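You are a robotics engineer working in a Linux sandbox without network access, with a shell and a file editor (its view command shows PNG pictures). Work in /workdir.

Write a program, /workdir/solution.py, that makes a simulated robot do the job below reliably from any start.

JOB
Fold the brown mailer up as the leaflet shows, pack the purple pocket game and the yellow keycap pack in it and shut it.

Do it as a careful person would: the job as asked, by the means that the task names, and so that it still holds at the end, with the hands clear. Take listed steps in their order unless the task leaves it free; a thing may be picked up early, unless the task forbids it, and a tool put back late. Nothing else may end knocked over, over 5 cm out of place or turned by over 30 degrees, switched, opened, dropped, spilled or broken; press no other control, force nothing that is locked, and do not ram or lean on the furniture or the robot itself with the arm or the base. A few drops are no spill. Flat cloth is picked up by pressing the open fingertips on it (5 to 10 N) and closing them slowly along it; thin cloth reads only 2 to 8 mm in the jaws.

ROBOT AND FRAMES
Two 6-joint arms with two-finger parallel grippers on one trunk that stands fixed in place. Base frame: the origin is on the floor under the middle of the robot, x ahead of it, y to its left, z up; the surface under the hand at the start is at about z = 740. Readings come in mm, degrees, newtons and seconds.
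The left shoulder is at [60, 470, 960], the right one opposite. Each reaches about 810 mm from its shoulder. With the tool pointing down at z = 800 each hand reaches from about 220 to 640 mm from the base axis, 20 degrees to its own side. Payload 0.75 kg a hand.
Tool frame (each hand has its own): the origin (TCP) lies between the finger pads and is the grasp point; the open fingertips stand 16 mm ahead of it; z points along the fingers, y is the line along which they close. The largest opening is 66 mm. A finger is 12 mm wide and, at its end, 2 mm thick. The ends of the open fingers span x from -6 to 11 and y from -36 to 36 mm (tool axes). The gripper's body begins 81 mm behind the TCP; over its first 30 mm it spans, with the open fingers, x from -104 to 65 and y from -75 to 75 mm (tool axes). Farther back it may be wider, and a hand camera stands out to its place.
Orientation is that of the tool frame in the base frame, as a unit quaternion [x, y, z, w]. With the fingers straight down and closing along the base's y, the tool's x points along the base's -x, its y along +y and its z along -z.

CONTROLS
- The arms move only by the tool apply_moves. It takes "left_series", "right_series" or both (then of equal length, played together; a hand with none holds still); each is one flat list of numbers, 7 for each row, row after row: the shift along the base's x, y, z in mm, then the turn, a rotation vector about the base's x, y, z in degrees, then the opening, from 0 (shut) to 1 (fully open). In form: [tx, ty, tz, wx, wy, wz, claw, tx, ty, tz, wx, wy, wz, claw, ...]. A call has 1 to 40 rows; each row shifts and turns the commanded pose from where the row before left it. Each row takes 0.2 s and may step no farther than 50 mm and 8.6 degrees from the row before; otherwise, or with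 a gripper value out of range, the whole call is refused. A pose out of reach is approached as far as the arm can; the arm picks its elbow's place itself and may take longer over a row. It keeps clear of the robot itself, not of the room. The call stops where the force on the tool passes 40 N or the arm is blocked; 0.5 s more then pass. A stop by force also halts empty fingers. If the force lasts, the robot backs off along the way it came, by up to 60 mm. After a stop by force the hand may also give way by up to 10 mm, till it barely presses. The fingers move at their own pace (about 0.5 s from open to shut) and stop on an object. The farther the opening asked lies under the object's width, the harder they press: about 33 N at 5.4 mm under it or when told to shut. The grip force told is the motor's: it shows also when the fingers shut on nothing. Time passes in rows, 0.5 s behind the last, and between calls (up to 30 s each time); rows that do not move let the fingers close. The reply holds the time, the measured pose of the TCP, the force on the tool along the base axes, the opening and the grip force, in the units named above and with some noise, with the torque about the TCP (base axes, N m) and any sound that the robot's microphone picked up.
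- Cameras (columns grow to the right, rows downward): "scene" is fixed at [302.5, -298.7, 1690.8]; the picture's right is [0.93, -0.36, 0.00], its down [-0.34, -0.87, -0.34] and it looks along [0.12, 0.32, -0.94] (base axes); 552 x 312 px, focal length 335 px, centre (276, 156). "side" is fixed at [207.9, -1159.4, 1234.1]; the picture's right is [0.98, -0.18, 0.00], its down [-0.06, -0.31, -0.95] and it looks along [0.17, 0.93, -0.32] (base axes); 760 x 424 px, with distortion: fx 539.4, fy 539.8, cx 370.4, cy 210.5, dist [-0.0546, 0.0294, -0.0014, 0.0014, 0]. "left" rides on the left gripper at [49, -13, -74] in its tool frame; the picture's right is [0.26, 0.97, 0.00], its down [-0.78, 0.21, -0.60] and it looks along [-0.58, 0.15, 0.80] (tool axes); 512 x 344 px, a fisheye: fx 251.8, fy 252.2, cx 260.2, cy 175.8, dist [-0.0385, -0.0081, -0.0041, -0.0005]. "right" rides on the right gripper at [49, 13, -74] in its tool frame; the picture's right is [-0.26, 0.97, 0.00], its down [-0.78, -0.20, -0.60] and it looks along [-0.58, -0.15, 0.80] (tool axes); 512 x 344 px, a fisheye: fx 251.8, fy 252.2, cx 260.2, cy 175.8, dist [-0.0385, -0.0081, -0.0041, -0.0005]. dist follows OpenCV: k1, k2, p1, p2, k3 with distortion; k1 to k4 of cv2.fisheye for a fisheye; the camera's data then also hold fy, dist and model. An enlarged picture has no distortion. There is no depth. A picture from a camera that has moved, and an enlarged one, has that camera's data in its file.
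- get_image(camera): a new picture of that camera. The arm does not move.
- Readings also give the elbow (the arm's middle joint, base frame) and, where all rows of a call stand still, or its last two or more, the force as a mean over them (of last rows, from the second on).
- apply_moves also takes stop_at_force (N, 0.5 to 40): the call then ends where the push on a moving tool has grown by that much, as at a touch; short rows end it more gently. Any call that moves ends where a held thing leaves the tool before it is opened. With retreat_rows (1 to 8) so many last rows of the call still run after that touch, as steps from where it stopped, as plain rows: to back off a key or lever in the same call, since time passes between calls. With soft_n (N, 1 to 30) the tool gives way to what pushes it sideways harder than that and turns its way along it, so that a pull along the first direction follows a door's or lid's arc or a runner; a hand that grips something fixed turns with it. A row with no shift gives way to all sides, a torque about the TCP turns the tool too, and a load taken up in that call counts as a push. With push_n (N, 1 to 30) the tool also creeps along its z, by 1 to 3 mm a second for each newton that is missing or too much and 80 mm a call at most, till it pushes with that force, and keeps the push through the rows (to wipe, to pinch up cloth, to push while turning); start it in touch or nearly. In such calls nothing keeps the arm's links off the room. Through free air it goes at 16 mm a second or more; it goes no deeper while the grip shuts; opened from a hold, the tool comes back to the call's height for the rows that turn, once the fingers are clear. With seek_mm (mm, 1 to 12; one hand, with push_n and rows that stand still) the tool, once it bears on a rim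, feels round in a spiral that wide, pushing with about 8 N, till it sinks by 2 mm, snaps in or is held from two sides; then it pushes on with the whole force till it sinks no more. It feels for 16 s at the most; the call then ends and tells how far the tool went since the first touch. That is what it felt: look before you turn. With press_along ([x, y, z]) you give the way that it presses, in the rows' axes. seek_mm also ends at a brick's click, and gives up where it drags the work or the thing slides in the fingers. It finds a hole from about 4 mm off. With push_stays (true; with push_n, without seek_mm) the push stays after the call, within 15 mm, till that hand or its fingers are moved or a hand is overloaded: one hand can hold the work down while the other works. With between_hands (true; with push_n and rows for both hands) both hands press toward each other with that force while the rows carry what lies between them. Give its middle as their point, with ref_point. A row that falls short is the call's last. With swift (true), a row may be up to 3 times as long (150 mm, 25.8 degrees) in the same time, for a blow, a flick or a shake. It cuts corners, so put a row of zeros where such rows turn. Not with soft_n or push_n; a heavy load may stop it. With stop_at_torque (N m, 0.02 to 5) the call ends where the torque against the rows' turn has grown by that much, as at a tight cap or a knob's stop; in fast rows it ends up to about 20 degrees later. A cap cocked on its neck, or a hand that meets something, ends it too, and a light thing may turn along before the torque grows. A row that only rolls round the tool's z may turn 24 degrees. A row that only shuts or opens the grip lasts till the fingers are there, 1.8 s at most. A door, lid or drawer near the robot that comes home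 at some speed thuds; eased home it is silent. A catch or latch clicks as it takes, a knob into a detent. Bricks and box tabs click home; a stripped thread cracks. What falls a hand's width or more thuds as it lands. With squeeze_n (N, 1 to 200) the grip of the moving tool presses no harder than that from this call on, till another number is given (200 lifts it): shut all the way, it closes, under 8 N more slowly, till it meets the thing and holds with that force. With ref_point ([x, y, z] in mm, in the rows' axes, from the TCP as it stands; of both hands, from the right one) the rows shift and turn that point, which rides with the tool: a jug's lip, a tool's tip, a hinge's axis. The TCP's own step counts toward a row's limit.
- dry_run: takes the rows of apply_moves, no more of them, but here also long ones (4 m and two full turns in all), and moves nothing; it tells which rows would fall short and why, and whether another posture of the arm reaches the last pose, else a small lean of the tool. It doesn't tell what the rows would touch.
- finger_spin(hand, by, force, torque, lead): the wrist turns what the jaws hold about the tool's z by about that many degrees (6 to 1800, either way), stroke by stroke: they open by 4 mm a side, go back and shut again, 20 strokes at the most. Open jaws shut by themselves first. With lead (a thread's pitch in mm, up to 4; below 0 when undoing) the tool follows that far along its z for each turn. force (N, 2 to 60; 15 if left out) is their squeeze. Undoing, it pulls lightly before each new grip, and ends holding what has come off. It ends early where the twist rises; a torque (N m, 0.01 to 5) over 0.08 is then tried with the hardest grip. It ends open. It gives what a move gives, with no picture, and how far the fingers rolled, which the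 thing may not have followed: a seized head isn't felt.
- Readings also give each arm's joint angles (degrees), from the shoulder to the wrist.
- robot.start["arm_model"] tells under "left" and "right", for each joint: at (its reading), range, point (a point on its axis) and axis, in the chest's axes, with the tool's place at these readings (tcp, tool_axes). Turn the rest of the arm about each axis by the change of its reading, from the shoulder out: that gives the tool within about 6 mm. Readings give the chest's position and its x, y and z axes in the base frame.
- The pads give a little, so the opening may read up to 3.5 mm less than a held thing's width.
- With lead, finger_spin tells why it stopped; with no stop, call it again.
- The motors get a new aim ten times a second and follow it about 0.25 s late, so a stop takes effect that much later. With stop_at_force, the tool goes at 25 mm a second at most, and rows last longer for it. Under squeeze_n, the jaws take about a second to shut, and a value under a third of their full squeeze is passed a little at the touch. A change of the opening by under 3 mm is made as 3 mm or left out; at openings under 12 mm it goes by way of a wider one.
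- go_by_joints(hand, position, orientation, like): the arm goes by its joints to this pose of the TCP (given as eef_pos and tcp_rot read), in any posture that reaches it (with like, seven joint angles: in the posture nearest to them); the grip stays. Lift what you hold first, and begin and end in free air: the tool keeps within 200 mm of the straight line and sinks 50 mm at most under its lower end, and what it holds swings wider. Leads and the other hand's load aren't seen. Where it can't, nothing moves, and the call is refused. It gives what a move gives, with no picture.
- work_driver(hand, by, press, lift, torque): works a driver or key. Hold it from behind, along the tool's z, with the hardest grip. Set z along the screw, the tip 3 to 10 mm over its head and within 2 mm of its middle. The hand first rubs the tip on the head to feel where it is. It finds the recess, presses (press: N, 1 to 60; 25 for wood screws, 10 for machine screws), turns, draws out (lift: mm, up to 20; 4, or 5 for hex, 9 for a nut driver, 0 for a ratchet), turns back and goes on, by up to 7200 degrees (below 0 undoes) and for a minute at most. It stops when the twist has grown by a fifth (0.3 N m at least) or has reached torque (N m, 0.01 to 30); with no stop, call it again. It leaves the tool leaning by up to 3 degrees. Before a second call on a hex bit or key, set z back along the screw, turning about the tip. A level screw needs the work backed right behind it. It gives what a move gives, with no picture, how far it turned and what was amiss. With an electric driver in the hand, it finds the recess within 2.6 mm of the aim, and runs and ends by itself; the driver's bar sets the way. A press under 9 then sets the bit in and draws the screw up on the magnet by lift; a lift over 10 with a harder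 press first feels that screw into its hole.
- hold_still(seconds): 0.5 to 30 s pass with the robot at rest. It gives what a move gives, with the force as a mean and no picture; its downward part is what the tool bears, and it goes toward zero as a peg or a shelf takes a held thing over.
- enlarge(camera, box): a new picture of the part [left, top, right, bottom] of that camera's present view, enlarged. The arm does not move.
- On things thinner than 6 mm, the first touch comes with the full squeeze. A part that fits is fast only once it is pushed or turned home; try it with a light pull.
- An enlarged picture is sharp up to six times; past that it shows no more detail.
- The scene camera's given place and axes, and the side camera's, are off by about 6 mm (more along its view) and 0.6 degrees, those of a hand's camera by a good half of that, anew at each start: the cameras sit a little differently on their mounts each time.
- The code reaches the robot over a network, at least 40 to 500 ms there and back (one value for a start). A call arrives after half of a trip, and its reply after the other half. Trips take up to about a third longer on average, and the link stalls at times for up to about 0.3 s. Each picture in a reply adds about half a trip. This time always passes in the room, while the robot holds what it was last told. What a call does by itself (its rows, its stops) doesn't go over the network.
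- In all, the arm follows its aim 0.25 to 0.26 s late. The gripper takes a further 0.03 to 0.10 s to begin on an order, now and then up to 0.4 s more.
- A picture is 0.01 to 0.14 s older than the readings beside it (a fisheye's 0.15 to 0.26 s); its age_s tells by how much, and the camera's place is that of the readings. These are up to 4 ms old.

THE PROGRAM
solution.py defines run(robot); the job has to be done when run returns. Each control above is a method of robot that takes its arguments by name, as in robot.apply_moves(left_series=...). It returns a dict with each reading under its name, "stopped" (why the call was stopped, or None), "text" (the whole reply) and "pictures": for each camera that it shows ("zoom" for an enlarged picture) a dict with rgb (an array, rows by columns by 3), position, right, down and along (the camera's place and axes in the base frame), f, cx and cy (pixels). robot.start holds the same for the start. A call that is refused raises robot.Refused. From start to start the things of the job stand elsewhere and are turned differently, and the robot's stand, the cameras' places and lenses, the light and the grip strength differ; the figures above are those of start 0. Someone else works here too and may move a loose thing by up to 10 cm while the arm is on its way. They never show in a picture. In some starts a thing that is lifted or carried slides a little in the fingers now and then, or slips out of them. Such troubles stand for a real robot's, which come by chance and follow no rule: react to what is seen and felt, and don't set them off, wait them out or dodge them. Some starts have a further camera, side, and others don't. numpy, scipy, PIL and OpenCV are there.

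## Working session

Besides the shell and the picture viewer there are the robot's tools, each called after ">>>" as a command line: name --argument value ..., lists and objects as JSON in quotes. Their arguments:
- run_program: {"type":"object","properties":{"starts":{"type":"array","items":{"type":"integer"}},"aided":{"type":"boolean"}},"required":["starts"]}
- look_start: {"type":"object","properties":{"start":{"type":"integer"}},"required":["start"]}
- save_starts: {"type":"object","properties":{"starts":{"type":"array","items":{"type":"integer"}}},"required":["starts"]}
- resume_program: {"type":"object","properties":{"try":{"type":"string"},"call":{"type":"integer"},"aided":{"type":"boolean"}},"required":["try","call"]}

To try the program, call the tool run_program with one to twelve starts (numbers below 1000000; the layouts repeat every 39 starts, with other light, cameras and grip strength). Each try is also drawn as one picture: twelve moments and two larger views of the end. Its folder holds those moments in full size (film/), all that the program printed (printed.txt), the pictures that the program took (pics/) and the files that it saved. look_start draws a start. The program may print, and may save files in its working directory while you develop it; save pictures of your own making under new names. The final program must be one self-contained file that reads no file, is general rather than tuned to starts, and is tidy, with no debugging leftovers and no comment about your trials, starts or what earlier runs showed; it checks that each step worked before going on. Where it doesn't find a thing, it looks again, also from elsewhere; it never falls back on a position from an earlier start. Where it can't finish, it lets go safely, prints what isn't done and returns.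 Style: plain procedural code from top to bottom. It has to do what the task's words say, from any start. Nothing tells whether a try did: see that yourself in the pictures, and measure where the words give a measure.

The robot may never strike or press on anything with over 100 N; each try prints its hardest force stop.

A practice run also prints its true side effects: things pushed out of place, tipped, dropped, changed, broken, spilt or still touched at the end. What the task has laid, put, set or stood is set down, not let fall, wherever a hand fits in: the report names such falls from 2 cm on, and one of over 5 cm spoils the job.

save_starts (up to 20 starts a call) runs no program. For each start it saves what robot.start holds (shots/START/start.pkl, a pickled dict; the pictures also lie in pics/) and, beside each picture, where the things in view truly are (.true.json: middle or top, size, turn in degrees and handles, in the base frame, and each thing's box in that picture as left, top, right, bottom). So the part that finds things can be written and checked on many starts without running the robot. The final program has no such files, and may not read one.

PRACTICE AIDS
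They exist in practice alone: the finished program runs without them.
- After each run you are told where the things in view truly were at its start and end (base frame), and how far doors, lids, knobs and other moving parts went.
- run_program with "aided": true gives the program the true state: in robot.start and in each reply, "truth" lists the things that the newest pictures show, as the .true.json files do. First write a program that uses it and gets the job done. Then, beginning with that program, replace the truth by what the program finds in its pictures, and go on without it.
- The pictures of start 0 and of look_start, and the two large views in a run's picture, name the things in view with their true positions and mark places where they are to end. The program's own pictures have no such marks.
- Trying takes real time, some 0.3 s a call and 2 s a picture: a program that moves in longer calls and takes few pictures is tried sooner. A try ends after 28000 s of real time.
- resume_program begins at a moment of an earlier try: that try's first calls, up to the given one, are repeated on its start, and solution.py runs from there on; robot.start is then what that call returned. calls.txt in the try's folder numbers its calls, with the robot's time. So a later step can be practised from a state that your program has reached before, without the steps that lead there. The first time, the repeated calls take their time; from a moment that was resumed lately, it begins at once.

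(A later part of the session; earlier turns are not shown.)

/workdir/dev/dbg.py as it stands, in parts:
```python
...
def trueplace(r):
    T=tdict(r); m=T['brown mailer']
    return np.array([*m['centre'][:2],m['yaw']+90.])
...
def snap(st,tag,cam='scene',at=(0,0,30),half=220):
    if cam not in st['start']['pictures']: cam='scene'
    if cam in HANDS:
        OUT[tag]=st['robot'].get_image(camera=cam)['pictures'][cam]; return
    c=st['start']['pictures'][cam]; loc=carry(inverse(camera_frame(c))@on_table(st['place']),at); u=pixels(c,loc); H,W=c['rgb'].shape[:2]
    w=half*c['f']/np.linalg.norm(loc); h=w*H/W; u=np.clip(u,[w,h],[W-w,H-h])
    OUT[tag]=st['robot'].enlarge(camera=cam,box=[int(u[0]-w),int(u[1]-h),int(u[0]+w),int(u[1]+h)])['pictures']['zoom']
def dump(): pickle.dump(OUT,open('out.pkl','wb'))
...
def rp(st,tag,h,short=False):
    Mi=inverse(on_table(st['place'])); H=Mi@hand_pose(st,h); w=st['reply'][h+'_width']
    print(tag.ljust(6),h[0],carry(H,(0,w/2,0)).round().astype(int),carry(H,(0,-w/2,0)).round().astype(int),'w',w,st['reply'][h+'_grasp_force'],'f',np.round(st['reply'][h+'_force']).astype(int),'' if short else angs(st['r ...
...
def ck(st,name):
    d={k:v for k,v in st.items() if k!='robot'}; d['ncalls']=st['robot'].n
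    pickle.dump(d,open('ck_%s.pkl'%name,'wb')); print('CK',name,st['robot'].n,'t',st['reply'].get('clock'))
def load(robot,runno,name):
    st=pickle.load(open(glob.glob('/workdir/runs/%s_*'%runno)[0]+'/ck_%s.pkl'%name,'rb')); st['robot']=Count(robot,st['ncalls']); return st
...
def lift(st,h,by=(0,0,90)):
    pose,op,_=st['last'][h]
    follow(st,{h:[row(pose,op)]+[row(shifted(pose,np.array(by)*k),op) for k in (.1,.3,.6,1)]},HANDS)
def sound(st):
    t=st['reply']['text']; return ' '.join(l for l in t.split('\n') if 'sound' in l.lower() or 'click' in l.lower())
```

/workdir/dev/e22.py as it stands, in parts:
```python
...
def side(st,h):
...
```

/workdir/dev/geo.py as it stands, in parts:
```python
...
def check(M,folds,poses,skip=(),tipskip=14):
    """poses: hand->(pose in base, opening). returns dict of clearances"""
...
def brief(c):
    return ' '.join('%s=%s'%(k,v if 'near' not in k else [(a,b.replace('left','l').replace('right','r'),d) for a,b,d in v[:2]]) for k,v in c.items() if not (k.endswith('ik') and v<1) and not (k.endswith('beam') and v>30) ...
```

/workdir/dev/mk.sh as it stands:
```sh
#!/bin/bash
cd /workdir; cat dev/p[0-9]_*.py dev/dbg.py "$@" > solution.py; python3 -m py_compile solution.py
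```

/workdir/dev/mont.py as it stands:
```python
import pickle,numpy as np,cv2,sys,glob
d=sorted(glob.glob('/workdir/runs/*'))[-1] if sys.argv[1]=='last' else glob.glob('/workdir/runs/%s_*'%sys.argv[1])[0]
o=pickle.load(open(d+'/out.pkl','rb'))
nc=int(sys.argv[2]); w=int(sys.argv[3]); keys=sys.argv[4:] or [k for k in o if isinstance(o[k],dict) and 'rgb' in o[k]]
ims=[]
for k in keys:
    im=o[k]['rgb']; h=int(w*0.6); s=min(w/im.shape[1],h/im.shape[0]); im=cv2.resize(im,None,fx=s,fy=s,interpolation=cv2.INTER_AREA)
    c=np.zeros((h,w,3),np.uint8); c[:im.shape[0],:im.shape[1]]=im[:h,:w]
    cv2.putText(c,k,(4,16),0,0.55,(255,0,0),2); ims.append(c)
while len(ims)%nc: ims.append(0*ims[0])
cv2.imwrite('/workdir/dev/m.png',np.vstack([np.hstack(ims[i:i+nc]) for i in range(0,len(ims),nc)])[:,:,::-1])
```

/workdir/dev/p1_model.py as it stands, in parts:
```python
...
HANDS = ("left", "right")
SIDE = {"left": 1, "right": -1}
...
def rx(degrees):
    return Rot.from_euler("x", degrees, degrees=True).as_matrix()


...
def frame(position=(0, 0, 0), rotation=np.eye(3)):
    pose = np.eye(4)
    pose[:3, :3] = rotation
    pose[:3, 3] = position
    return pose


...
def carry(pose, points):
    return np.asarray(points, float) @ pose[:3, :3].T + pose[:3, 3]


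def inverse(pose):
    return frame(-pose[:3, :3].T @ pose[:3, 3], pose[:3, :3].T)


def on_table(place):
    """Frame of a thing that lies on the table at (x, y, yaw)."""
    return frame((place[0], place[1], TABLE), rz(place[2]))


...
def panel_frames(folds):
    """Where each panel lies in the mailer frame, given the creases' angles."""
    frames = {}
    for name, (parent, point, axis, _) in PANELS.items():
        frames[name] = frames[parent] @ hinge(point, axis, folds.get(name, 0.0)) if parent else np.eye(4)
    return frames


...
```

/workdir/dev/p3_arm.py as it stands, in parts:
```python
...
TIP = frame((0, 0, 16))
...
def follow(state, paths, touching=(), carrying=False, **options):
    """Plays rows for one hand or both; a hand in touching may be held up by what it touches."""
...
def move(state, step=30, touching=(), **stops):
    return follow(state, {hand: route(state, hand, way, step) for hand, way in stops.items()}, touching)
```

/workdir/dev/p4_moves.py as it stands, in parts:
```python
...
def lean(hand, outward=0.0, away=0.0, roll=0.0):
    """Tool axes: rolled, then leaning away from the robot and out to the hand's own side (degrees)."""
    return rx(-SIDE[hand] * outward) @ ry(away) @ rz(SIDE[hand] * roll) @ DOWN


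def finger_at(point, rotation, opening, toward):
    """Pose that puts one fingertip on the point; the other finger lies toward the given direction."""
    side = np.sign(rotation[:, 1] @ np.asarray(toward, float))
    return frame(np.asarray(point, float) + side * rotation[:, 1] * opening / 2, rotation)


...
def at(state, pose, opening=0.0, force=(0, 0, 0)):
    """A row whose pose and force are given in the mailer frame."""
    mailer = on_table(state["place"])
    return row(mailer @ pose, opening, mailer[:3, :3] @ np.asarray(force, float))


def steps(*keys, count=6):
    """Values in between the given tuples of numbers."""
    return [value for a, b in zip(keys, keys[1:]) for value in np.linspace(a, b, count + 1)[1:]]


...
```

```bash
cd /workdir/dev; cat > side.py <<'E'
def side_pose(hand, upper, opening, tilt):
    """The upper, later inner, fingertip stands at (v, z) of the hand's own side."""
    s = SIDE[hand]
    rotation = lean(hand, tilt, np.interp(tilt, (8, 18, 30), (-30, -20, -8)))
    return finger_at((-1, s * upper[0], upper[1]), rotation, opening, rx(-s * tilt) @ (0, s, 0)), opening


def inner_spot(outer, top, inner, along):
    """(v, z) of a point on the inner wall's outer face, that far from its crease."""
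    frames = panel_frames({"left outer": outer, "left top": top, "left inner": inner})
    return carry(frames["left inner"], (0, 147.1 + along, 0))[1:]


def carry_pose(hand, outer, top, inner, opening, tilt):
    """The upper finger bears the inner wall's free edge, and further on its face."""
    slope = np.radians(max(outer + top + inner, 113 - tilt))
    tip = inner_spot(outer, top, inner, 54.6) - 12 * np.array([np.cos(slope), np.sin(slope)])
    return side_pose(hand, tip, opening, tilt)


def roll_pose(hand, top, inner, along, tilt):
    """One fingertip backs the outer wall, the other bears on the inner wall."""
    upper = inner_spot(90, top, inner, along)
    return side_pose(hand, upper, (84.7 - upper[0]) / np.cos(np.radians(tilt)), tilt)


CARRY_KEYS = [(0, 1, 15, 0, 48), (3, 5, 21, 0, 50), (15, 9, 24, 0, 54), (35, 14, 28, 10, 56), (60, 23, 32, 45, 52),
              (80, 31, 36, 60, 45), (88, 40, 38, 56, 32)]
ROLL_KEYS = [(48, 40, 40, 24), (68, 40, 37, 15), (88, 40, 37, 7), (94, 55, 37, 3), (80, 85, 32, 3), (74, 103, 31, 3),
             (90, 90, 37, 2)]


def floor_hold(hand):
    return frame((-4, SIDE[hand] * 91, 3.5), lean(hand, -2.5, -3, 180))


E
cat > t.py <<'E'
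exec(open('/workdir/dev/geo.py').read()); exec(open('/workdir/dev/side.py').read())
h='left';o='right';s=1
M=on_table((385,0,0)); F={'front':85,'back':86}
for k in ('left','right'): F[k+' front ear']=F[k+' back ear']=92
H=M@floor_hold(o); skip=[h+x for x in(' inner',' outer',' top',' front ear',' back ear')]
L=[(k,*carry_pose(h,*k),k[:3]) for k in CARRY_KEYS[-1:]]
for k in ROLL_KEYS: L.append((k,*roll_pose(h,*k),(90,*k[:2])))
for tag,pose,op,f in L:
    c=check(M,{**F,h+' outer':f[0],h+' top':f[1],h+' inner':f[2]},{h:(M@pose,op),o:(H,60)},skip=skip)
    print(tag,round(op),pose[1:3,3].round(),brief({a:b for a,b in c.items() if a[0]!=o[0]}))
print(brief({a:b for a,b in c.items() if a[0]==o[0]}))
E
python3 t.py
```

```text
(88, 40, 38, 56, 32) 56 [64. 61.] l q=[45, 30, 105, 45, 23, 9] l near=[(17, 'l wing', 'house'), (32, 'lid', 'house')] hands=53
(48, 40, 40, 24) 51 [61. 56.] l q=[50, 30, 103, 11, 20, 43] l near=[(20, 'l wing', 'house'), (21, 'lid', 'house')] hands=47
(68, 40, 37, 15) 45 [63. 45.] l q=[56, 32, 101, -28, 24, 82] l near=[(11, 'flap', 'house'), (21, 'lid', 'house')] hands=41
(88, 40, 37, 7) 39 [66. 35.] l q=[61, 36, 98, -45, 33, 98] l near=[(11, 'flap', 'house'), (16, 'front', 'f-1')] hands=27
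(94, 55, 37, 3) 29 [70. 26.] l q=[61, 38, 97, -44, 36, 96] l near=[(8, 'front', 'f-1'), (10, 'flap', 'house')] hands=17
(80, 85, 32, 3) 18 [76. 29.] l q=[61, 37, 98, -45, 36, 96] l near=[(10, 'flap', 'house'), (10, 'front', 'f-1')] hands=22
(74, 103, 31, 3) 11 [79. 29.] l q=[60, 36, 99, -45, 36, 96] l near=[(10, 'flap', 'house'), (10, 'front', 'f-1')] hands=25
(90, 90, 37, 2) 10 [80. 21.] l q=[61, 37, 98, -45, 36, 97] l near=[(4, 'front', 'f-1'), (10, 'flap', 'house')] hands=22
r q=[51, 44, 81, -5, 55, -126] r near=[(1, 'r wing', 'cam'), (17, 'lid', 'cam')]
```

```bash
cd /workdir/dev; sed -i 's/lean(hand, -2.5, -3, 180)/lean(hand, -2.5, -8, 180)/' side.py
cat > e23.py <<'E'
def roll(st,h):
    s=SIDE[h]; R=lean(h,0,-3,180)
    S=lambda v,z,op,t: at(st,*side_pose(h,(v,z),op,t))
    C=lambda *k: at(st,*carry_pose(h,*k))
    Q=lambda *k: at(st,*roll_pose(h,*k),(0,-s*1.5,0))
    move(st,30,**{h:[at(st,frame((-10,s*200,100),R),0),S(215,70,0,46),S(212,12,0,46)]}); st['robot'].get_image(camera='scene')
    K=CARRY_KEYS
    follow(st,{h:[S(*k) for k in steps((212,12,0,46),(207,5,0,47),(196,4,0,48),count=3)]+[C(*k) for k in steps(*K[:4],count=4)]},HANDS); rp(st,'35',h)
    follow(st,{h:[C(*k) for k in steps(*K[3:],count=5)]},HANDS); rp(st,'88',h); ck(st,h+'b')
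    K=ROLL_KEYS
    follow(st,{h:[Q(*K[0])]+[Q(*k) for k in steps(*K[:3],count=4)]},HANDS); rp(st,'128',h)
    follow(st,{h:[Q(*k) for k in steps(*K[2:4],count=4)]},HANDS); rp(st,'150',h); ck(st,h+'c')
    follow(st,{h:[Q(*k) for k in steps(*K[3:5],count=4)]},HANDS); rp(st,'165',h); print(sound(st))
    follow(st,{h:[Q(*k) for k in steps(*K[4:6],count=4)]},HANDS); rp(st,'177',h); print(sound(st))
    follow(st,{h:[Q(*k) for k in steps(*K[5:7],count=4)]},HANDS); rp(st,'180',h); print(sound(st))
    pose=roll_pose(h,*K[-1])[0]
    follow(st,{h:[at(st,pose,4)]*4},HANDS,squeeze_n=12); rp(st,'pinch',h); print(sound(st)); ck(st,h+'d')
    follow(st,{h:[at(st,pose,30)]*4},HANDS,squeeze_n=200); rp(st,'free',h)
def run(robot):
    st=load(robot,'044','lefta')
    try:
        st['place']=trueplace(st['reply'])
        roll(st,'left')
    finally: dump()
E
./mk.sh dev/side.py dev/ears.py dev/e23.py
```

```text
(no output)
```

>>> resume_program --try "044_start20" --call 108 --aided true

```text
start 20: the program ran to its end; ended at 355 s after 14 calls; force stops 0; side effects: mailer is still touched; mailer left inner is still touched; picture: runs/045_start20/film.png
truly, at the start (base frame, mm): brown mailer middle [316.0, -14.0, 741.0], turned -88.0 degrees; purple pocket game middle [437.0, 232.0, 748.0], turned 35.0 degrees; brown mailer inside top [320.0, -14.0, 743.0], turned -88.0 degrees; yellow keycap pack middle [402.0, -379.0, 748.0], turned -41.0 degrees; brown mailer left outer wall middle [313.0, 98.0, 741.0], turned to -0.0 degrees (shut 90.0, open 0.0); brown mailer left wall top middle [312.0, 130.0, 741.0], turned to 0.0 degrees (shut 90.0, open 0.0); brown mailer left inner wall middle [311.0, 161.0, 741.0], turned to 0.0 degrees (shut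 90.0, open 0.0); brown mailer left back ear middle [392.0, 91.0, 741.0], turned to 0.0 degrees (shut 90.0, open 0.0); brown mailer right inner wall middle [321.0, -189.0, 741.0], turned to 0.0 degrees (shut 90.0, open 0.0); brown mailer left front ear middle [233.0, 86.0, 741.0], turned to -0.0 degrees (shut 90.0, open 0.0); brown mailer right wall top middle [320.0, -158.0, 741.0], turned to 0.0 degrees (shut 90.0, open 0.0); brown mailer right back ear middle [399.0, -115.0, 741.0], turned to 0.0 degrees (shut 90.0, open 0.0); brown mailer back wall middle [397.0, -12.0, 741.0], turned to -0.0 degrees (shut 90.0, open 0.0); brown mailer left lid wing middle [474.0, 83.0, 741.0], turned to 0.0 degrees (shut 90.0, open 0.0); brown mailer right outer wall middle [319.0, -126.0, 741.0], turned to -0.0 degrees (shut 90.0, open 0.0); brown mailer right lid wing middle [480.0, -102.0, 741.0], turned to 0.0 degrees (shut 90.0, open 0.0)
truly, at the end (base frame, mm): brown mailer middle [382.0, -9.0, 741.0], turned -87.0 degrees; purple pocket game middle [437.0, 232.0, 748.0], turned 35.0 degrees; brown mailer inside top [386.0, -9.0, 743.0], turned -87.0 degrees; yellow keycap pack middle [402.0, -379.0, 748.0], turned -41.0 degrees; brown mailer left wall top middle [378.0, 73.0, 799.0], turned to 78.2 degrees (shut 90.0, open 0.0); brown mailer left inner wall middle [378.0, 57.0, 775.0], turned to 77.1 degrees (shut 90.0, open 0.0); brown mailer left outer wall middle [377.0, 75.0, 770.0], turned to 88.1 degrees (shut 90.0, open 0.0); brown mailer left front ear middle [346.0, 69.0, 771.0], turned to 89.2 degrees (shut 90.0, open 0.0); brown mailer right front ear middle [354.0, -89.0, 771.0], turned to 93.4 degrees (shut 90.0, open 0.0); brown mailer right outer wall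 middle [388.0, -121.0, 742.0], turned to 0.3 degrees (shut 90.0, open 0.0); brown mailer right back ear middle [419.0, -86.0, 771.0], turned to 93.2 degrees (shut 90.0, open 0.0); brown mailer left back ear middle [410.0, 73.0, 771.0], turned to 89.1 degrees (shut 90.0, open 0.0); brown mailer right wall top middle [390.0, -153.0, 742.0], turned to 1.1 degrees (shut 90.0, open 0.0); brown mailer right inner wall middle [392.0, -184.0, 743.0], turned to -0.0 degrees (shut 90.0, open 0.0); brown mailer left lid wing middle [441.0, 87.0, 849.0], turned to 0.9 degrees (shut 90.0, open 0.0); brown mailer front wall middle [327.0, -12.0, 770.0], turned to 84.8 degrees (shut 90.0, open 0.0)
truly, parts that move: brown mailer left outer wall turns from 90 (shut) to 0 (open) degrees: -0 at the start, -0.1 to 91.1 on the way, 88.1 at the end; brown mailer left wall top turns from 90 (shut) to 0 (open) degrees: 0 at the start, -0.5 to 89.8 on the way, 78.2 at the end; brown mailer left inner wall turns from 90 (shut) to 0 (open) degrees: 0 at the start, 0 to 88.8 on the way, 77.1 at the end; brown mailer left back ear turns from 90 (shut) to 0 (open) degrees: 0 at the start, 0 to 99.7 on the way, 89.1 at the end; brown mailer right inner wall turns from 90 (shut) to 0 (open) degrees: 0 at the start, 0 to 0 on the way, -0 at the end; brown mailer left front ear turns from 90 (shut) to 0 (open) degrees: -0 at the start, -0 to 101.3 on the way, 89.2 at the end; brown mailer right wall top turns from 90 (shut) to 0 (open) degrees: 0 at the start, 0 to 1.4 on the way, 1.1 at the end; brown mailer right back ear turns from 90 (shut) to 0 (open) degrees: 0 at the start, 0 to 93.3 on the way, 93.2 at the end
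35     l [ -1 150  74] [ -1 145  82] w 10.1 0.0 f [2 0 0] [16] [380  -4 741] 4.0 t0 F:85 lfe:93 lbe:92 lo:36 lt:11 li:30 lw:0 rfe:93 rbe:93 rt:1 
88     l [ 0 89 47] [ 1 41 78] w 57.4 0.2 f [-1  2  1] [16] [380  -4 741] 4.0 t0 lfe:93 lbe:93 lo:90 lt:38 li:33 lw:0 rfe:93 rbe:93 rt:1 
CK leftb 112 t 335.6
128    l [-1 80 39] [-1 41 44] w 39.3 4.3 f [-2  8 -1] [16] [381  -7 742] 4.0 t0 F:85 lfe:101 lbe:99 lo:91 lt:73 li:50 lw:0 rfe:93 rbe:93 rt:1 
150    l [ 1 78 38] [ 1 49 41] w 29.1 3.4 f [-2  4  2] [16] [382  -9 741] 3.0 t0 F:84 lfe:91 lbe:91 lo:90 lt:76 li:62 lw:0 rfe:93 rbe:93 rt:1 
CK leftc 116 t 344.0
165    l [ 1 79 35] [ 1 61 37] w 17.9 2.3 f [ 2 -2 -3] [16] [382  -9 741] 3.0 t0 F:84 lfe:91 lbe:90 lo:89 lt:89 li:71 lw:0 rfe:93 rbe:93 rt:1 

177    l [-1 79 36] [-1 64 38] w 14.6 13.4 f [1 1 0] [16] [381  -9 742] 4.0 t0 F:84 lfe:89 lbe:89 lo:88 lt:82 li:83 lw:0 rfe:93 rbe:93 rt:1 

180    l [-1 77 37] [-1 63 38] w 14.1 23.7 f [-4 10  2] [16] [382  -9 742] 3.0 t0 F:84 lfe:90 lbe:90 lo:90 lt:78 li:88 lw:0 rfe:93 rbe:93 rt:1 

pinch  l [ 0 78 36] [ 0 64 37] w 14.1 11.2 f [-4  4  4] [16] [382  -9 741] 3.0 t0 F:84 lfe:90 lbe:90 lo:89 lt:79 li:88 lw:0 rfe:93 rbe:93 rt:1 

CK leftd 121 t 353.4
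free   l [ 1 88 34] [ 1 58 36] w 30.2 0.4 f [-2  2  1] [16] [382  -9 741] 3.0 t0 F:84 lfe:89 lbe:89 lo:88 lt:78 li:77 lw:0 rfe:93 rbe:93 rt:1
```

```bash
cd /workdir/dev; cat > e24.py <<'E'
def run(robot):
    st=load(robot,'045','leftd'); h='left'
    try:
        pose=roll_pose(h,*ROLL_KEYS[-1])[0]
        follow(st,{h:[at(st,pose,30)]*4},HANDS,squeeze_n=200); rp(st,'free',h)
        print(st['reply']['text'][-500:])
        print(carry(inverse(on_table(st['place'])),(st['command'][h]@TIP)[:3,3]),st['weight'])
        print(robot.dry_run(left_series=[0,0,-5,0,0,0,.45]*4)['text'][:600])
        snap(st,'a','side',(0,0,80),200); snap(st,'b','scene',(0,0,80),200); snap(st,'c','left'); snap(st,'d','right')
        lift(st,'right',(0,-60,120)); rp(st,'lift',h)
        follow(st,{h:[at(st,pose,30)]*2},HANDS); rp(st,'free',h)
    finally: dump()
E
./mk.sh dev/side.py dev/ears.py dev/e24.py
```

```text
(no output)
```

>>> resume_program --try "045_start20" --call 121 --aided true

```text
start 20: the program ran to its end; ended at 360 s after 8 calls; force stops 0; side effects: mailer left side is still touched; mailer left inner is still touched; picture: runs/046_start20/film.png
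truly, at the start (base frame, mm): brown mailer middle [316.0, -14.0, 741.0], turned -88.0 degrees; purple pocket game middle [437.0, 232.0, 748.0], turned 35.0 degrees; brown mailer inside top [320.0, -14.0, 743.0], turned -88.0 degrees; yellow keycap pack middle [402.0, -379.0, 748.0], turned -41.0 degrees; brown mailer left outer wall middle [313.0, 98.0, 741.0], turned to -0.0 degrees (shut 90.0, open 0.0); brown mailer left wall top middle [312.0, 130.0, 741.0], turned to 0.0 degrees (shut 90.0, open 0.0); brown mailer left inner wall middle [311.0, 161.0, 741.0], turned to 0.0 degrees (shut 90.0, open 0.0); brown mailer left back ear middle [392.0, 91.0, 741.0], turned to 0.0 degrees (shut 90.0, open 0.0); brown mailer right inner wall middle [321.0, -189.0, 741.0], turned to 0.0 degrees (shut 90.0, open 0.0); brown mailer left front ear middle [233.0, 86.0, 741.0], turned to -0.0 degrees (shut 90.0, open 0.0); brown mailer right wall top middle [320.0, -158.0, 741.0], turned to 0.0 degrees (shut 90.0, open 0.0); brown mailer right back ear middle [399.0, -115.0, 741.0], turned to 0.0 degrees (shut 90.0, open 0.0); brown mailer back wall middle [397.0, -12.0, 741.0], turned to -0.0 degrees (shut 90.0, open 0.0); brown mailer left lid wing middle [474.0, 83.0, 741.0], turned to 0.0 degrees (shut 90.0, open 0.0); brown mailer right outer wall middle [319.0, -126.0, 741.0], turned to -0.0 degrees (shut 90.0, open 0.0); brown mailer right lid wing middle [480.0, -102.0, 741.0], turned to 0.0 degrees (shut 90.0, open 0.0)
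truly, at the end (base frame, mm): brown mailer middle [380.0, 0.0, 742.0], turned -87.0 degrees; purple pocket game middle [437.0, 232.0, 748.0], turned 35.0 degrees; brown mailer inside top [384.0, 0.0, 743.0], turned -87.0 degrees; yellow keycap pack middle [402.0, -379.0, 748.0], turned -41.0 degrees; brown mailer left inner wall middle [377.0, 63.0, 778.0], turned to 72.7 degrees (shut 90.0, open 0.0); brown mailer left wall top middle [376.0, 83.0, 800.0], turned to 73.2 degrees (shut 90.0, open 0.0); brown mailer left outer wall middle [376.0, 85.0, 770.0], turned to 87.1 degrees (shut 90.0, open 0.0); brown mailer left front ear middle [344.0, 79.0, 771.0], turned to 89.2 degrees (shut 90.0, open 0.0); brown mailer left back ear middle [409.0, 82.0, 771.0], turned to 89.0 degrees (shut 90.0, open 0.0); brown mailer front wall middle [325.0, -2.0, 770.0], turned to 84.8 degrees (shut 90.0, open 0.0); brown mailer right lid wing middle [447.0, -89.0, 850.0], turned to 6.3 degrees (shut 90.0, open 0.0); brown mailer left lid wing middle [440.0, 96.0, 849.0], turned to 0.9 degrees (shut 90.0, open 0.0); brown mailer back wall middle [436.0, 3.0, 770.0], turned to 83.9 degrees (shut 90.0, open 0.0); brown mailer lid middle [445.0, 3.0, 849.0], turned to -0.1 degrees (shut 90.0, open 0.0); brown mailer right back ear middle [417.0, -77.0, 771.0], turned to 93.1 degrees (shut 90.0, open 0.0); brown mailer right front ear middle [352.0, -80.0, 771.0], turned to 93.4 degrees (shut 90.0, open 0.0)
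truly, parts that move: brown mailer left outer wall turns from 90 (shut) to 0 (open) degrees: -0 at the start, -0 to 91.1 on the way, 87.1 at the end; brown mailer left wall top turns from 90 (shut) to 0 (open) degrees: 0 at the start, 0 to 89.8 on the way, 73.2 at the end; brown mailer left inner wall turns from 90 (shut) to 0 (open) degrees: 0 at the start, 0 to 88.8 on the way, 72.7 at the end; brown mailer left back ear turns from 90 (shut) to 0 (open) degrees: 0 at the start, 0 to 99.7 on the way, 89 at the end; brown mailer right inner wall turns from 90 (shut) to 0 (open) degrees: 0 at the start, 0 to 0 on the way, -0 at the end; brown mailer left front ear turns from 90 (shut) to 0 (open) degrees: -0 at the start, -0 to 101.3 on the way, 89.2 at the end; brown mailer right wall top turns from 90 (shut) to 0 (open) degrees: 0 at the start, 0 to 1.3 on the way, 1.1 at the end; brown mailer right back ear turns from 90 (shut) to 0 (open) degrees: 0 at the start, 0 to 93.2 on the way, 93.1 at the end
free   l [ 1 88 34] [ 1 58 36] w 30.2 1.0 f [-2  1  1] [16] [382  -9 741] 3.0 t0 F:84 lfe:89 lbe:89 lo:88 lt:78 li:77 lw:0 rfe:93 rbe:93 rt:1 
t_elbow: [162.0, 271.1, 1168.1]
right_eef_pos: [383.1, -90.2, 760.1]
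right_tcp_rot: [0.996, 0.07, 0.049, 0.031]
right_force: [0.0, -4.4, 9.8]
right_wrist_torque: [0.37, -0.09, -0.04]
right_width: 59.7
right_grasp_force: 0.1
right_joint angles: [52.2, 44.0, 0.0, 82.0, -8.1, 53.2, -131.1]
right_elbow: [214.0, -272.2, 1135.2]
left joints allow a turn about the tool's z of: [270.0, -70.0]
chest position: [0.1, -0.0, 960.0]
chest axes: [[1.0, 0.0, 0.0001], [0.0, 1.0, 0.0001], [-0.0001, -0.0001, 1.0]]
[-3.00048008 69.16407835 36.24819589] {'left': np.float64(1.0316913519232136), 'right': np.float64(0.8661020415479752)}
every row is in reach
lift   l [ 1 87 35] [ 1 57 37] w 30.0 0.7 f [0 1 0] [16] [382  -3 741] 3.0 t0 F:84 B:83 lfe:89 lbe:88 lo:87 lt:74 li:70 lw:0 rfe:93 rbe:93 rw:6 
free   l [ 0 89 33] [ 0 59 35] w 30.2 0.8 f [-2  5  0] [16] [380   0 742] 3.0 t0 F:84 B:83 lfe:89 lbe:89 lo:87 lt:73 li:72 lw:0 rfe:93 rbe:93 rw:6
```

```bash
cd /workdir/dev; python3 mont.py last 2 600
```

```text
(no output)
```

View /workdir/dev/m.png

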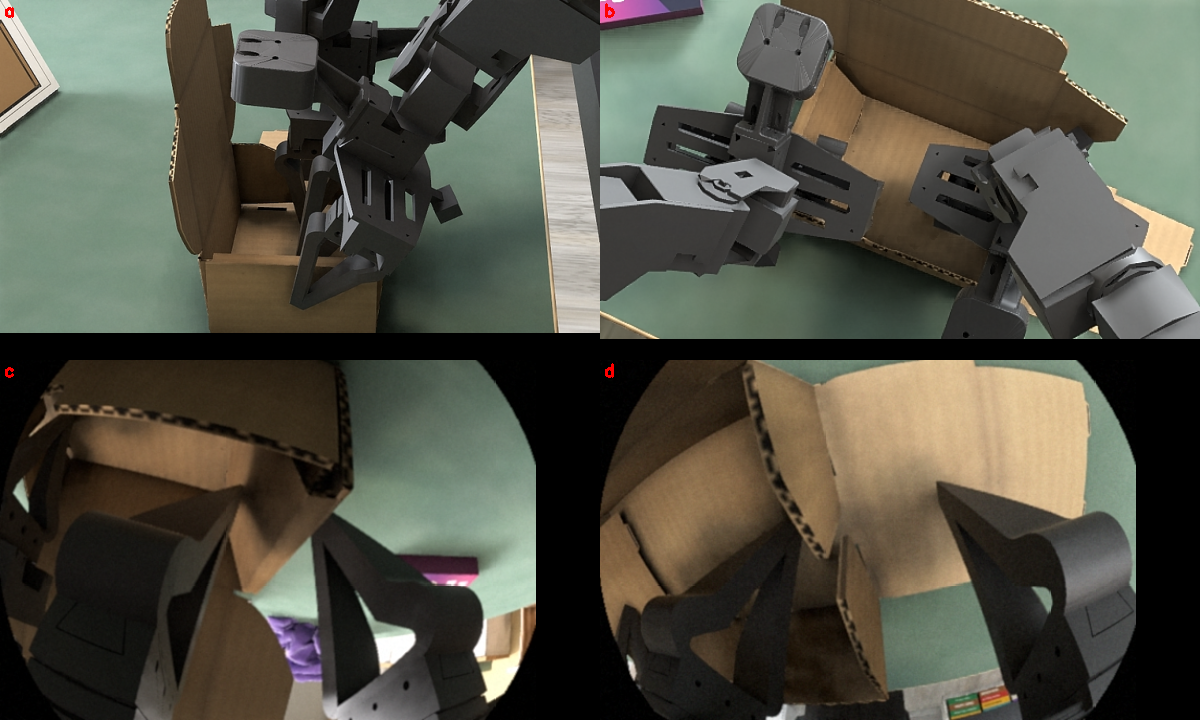

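```bash
cd /workdir; ls; ls dev; wc -l dev/p*.py dev/side.py dev/ears.py dev/dbg.py dev/geo.py
```

```text
__pycache__
dev
pics
runs
shots
solution.py
start0
D.pkl
arm1.py
arm2.py
cal1.py
cal2.py
cal3.py
cal4.py
cal5.py
cal6.py
dbg.py
e1.py
e10.py
e11.py
e12.py
e13.py
e14.py
e15.py
e16.py
e17.py
e18.py
e19.py
e2.py
e20.py
e21.py
e22.py
e23.py
e24.py
e3.py
e4.py
e5.py
e6.py
e7.py
e8.py
e9.py
ears.py
fr.pkl
geo.py
lib0.py
m.png
mk.sh
mont.py
old_p3.py
outl.py
p1_model.py
p2_vision.py
p3_arm.py
p4_moves.py
plt.py
rect.png
side.py
t.py
tab.py
  165 dev/p1_model.py
  147 dev/p2_vision.py
  235 dev/p3_arm.py
  105 dev/p4_moves.py
   13 dev/plt.py
   36 dev/side.py
   32 dev/ears.py
   63 dev/dbg.py
   80 dev/geo.py
  876 total
```

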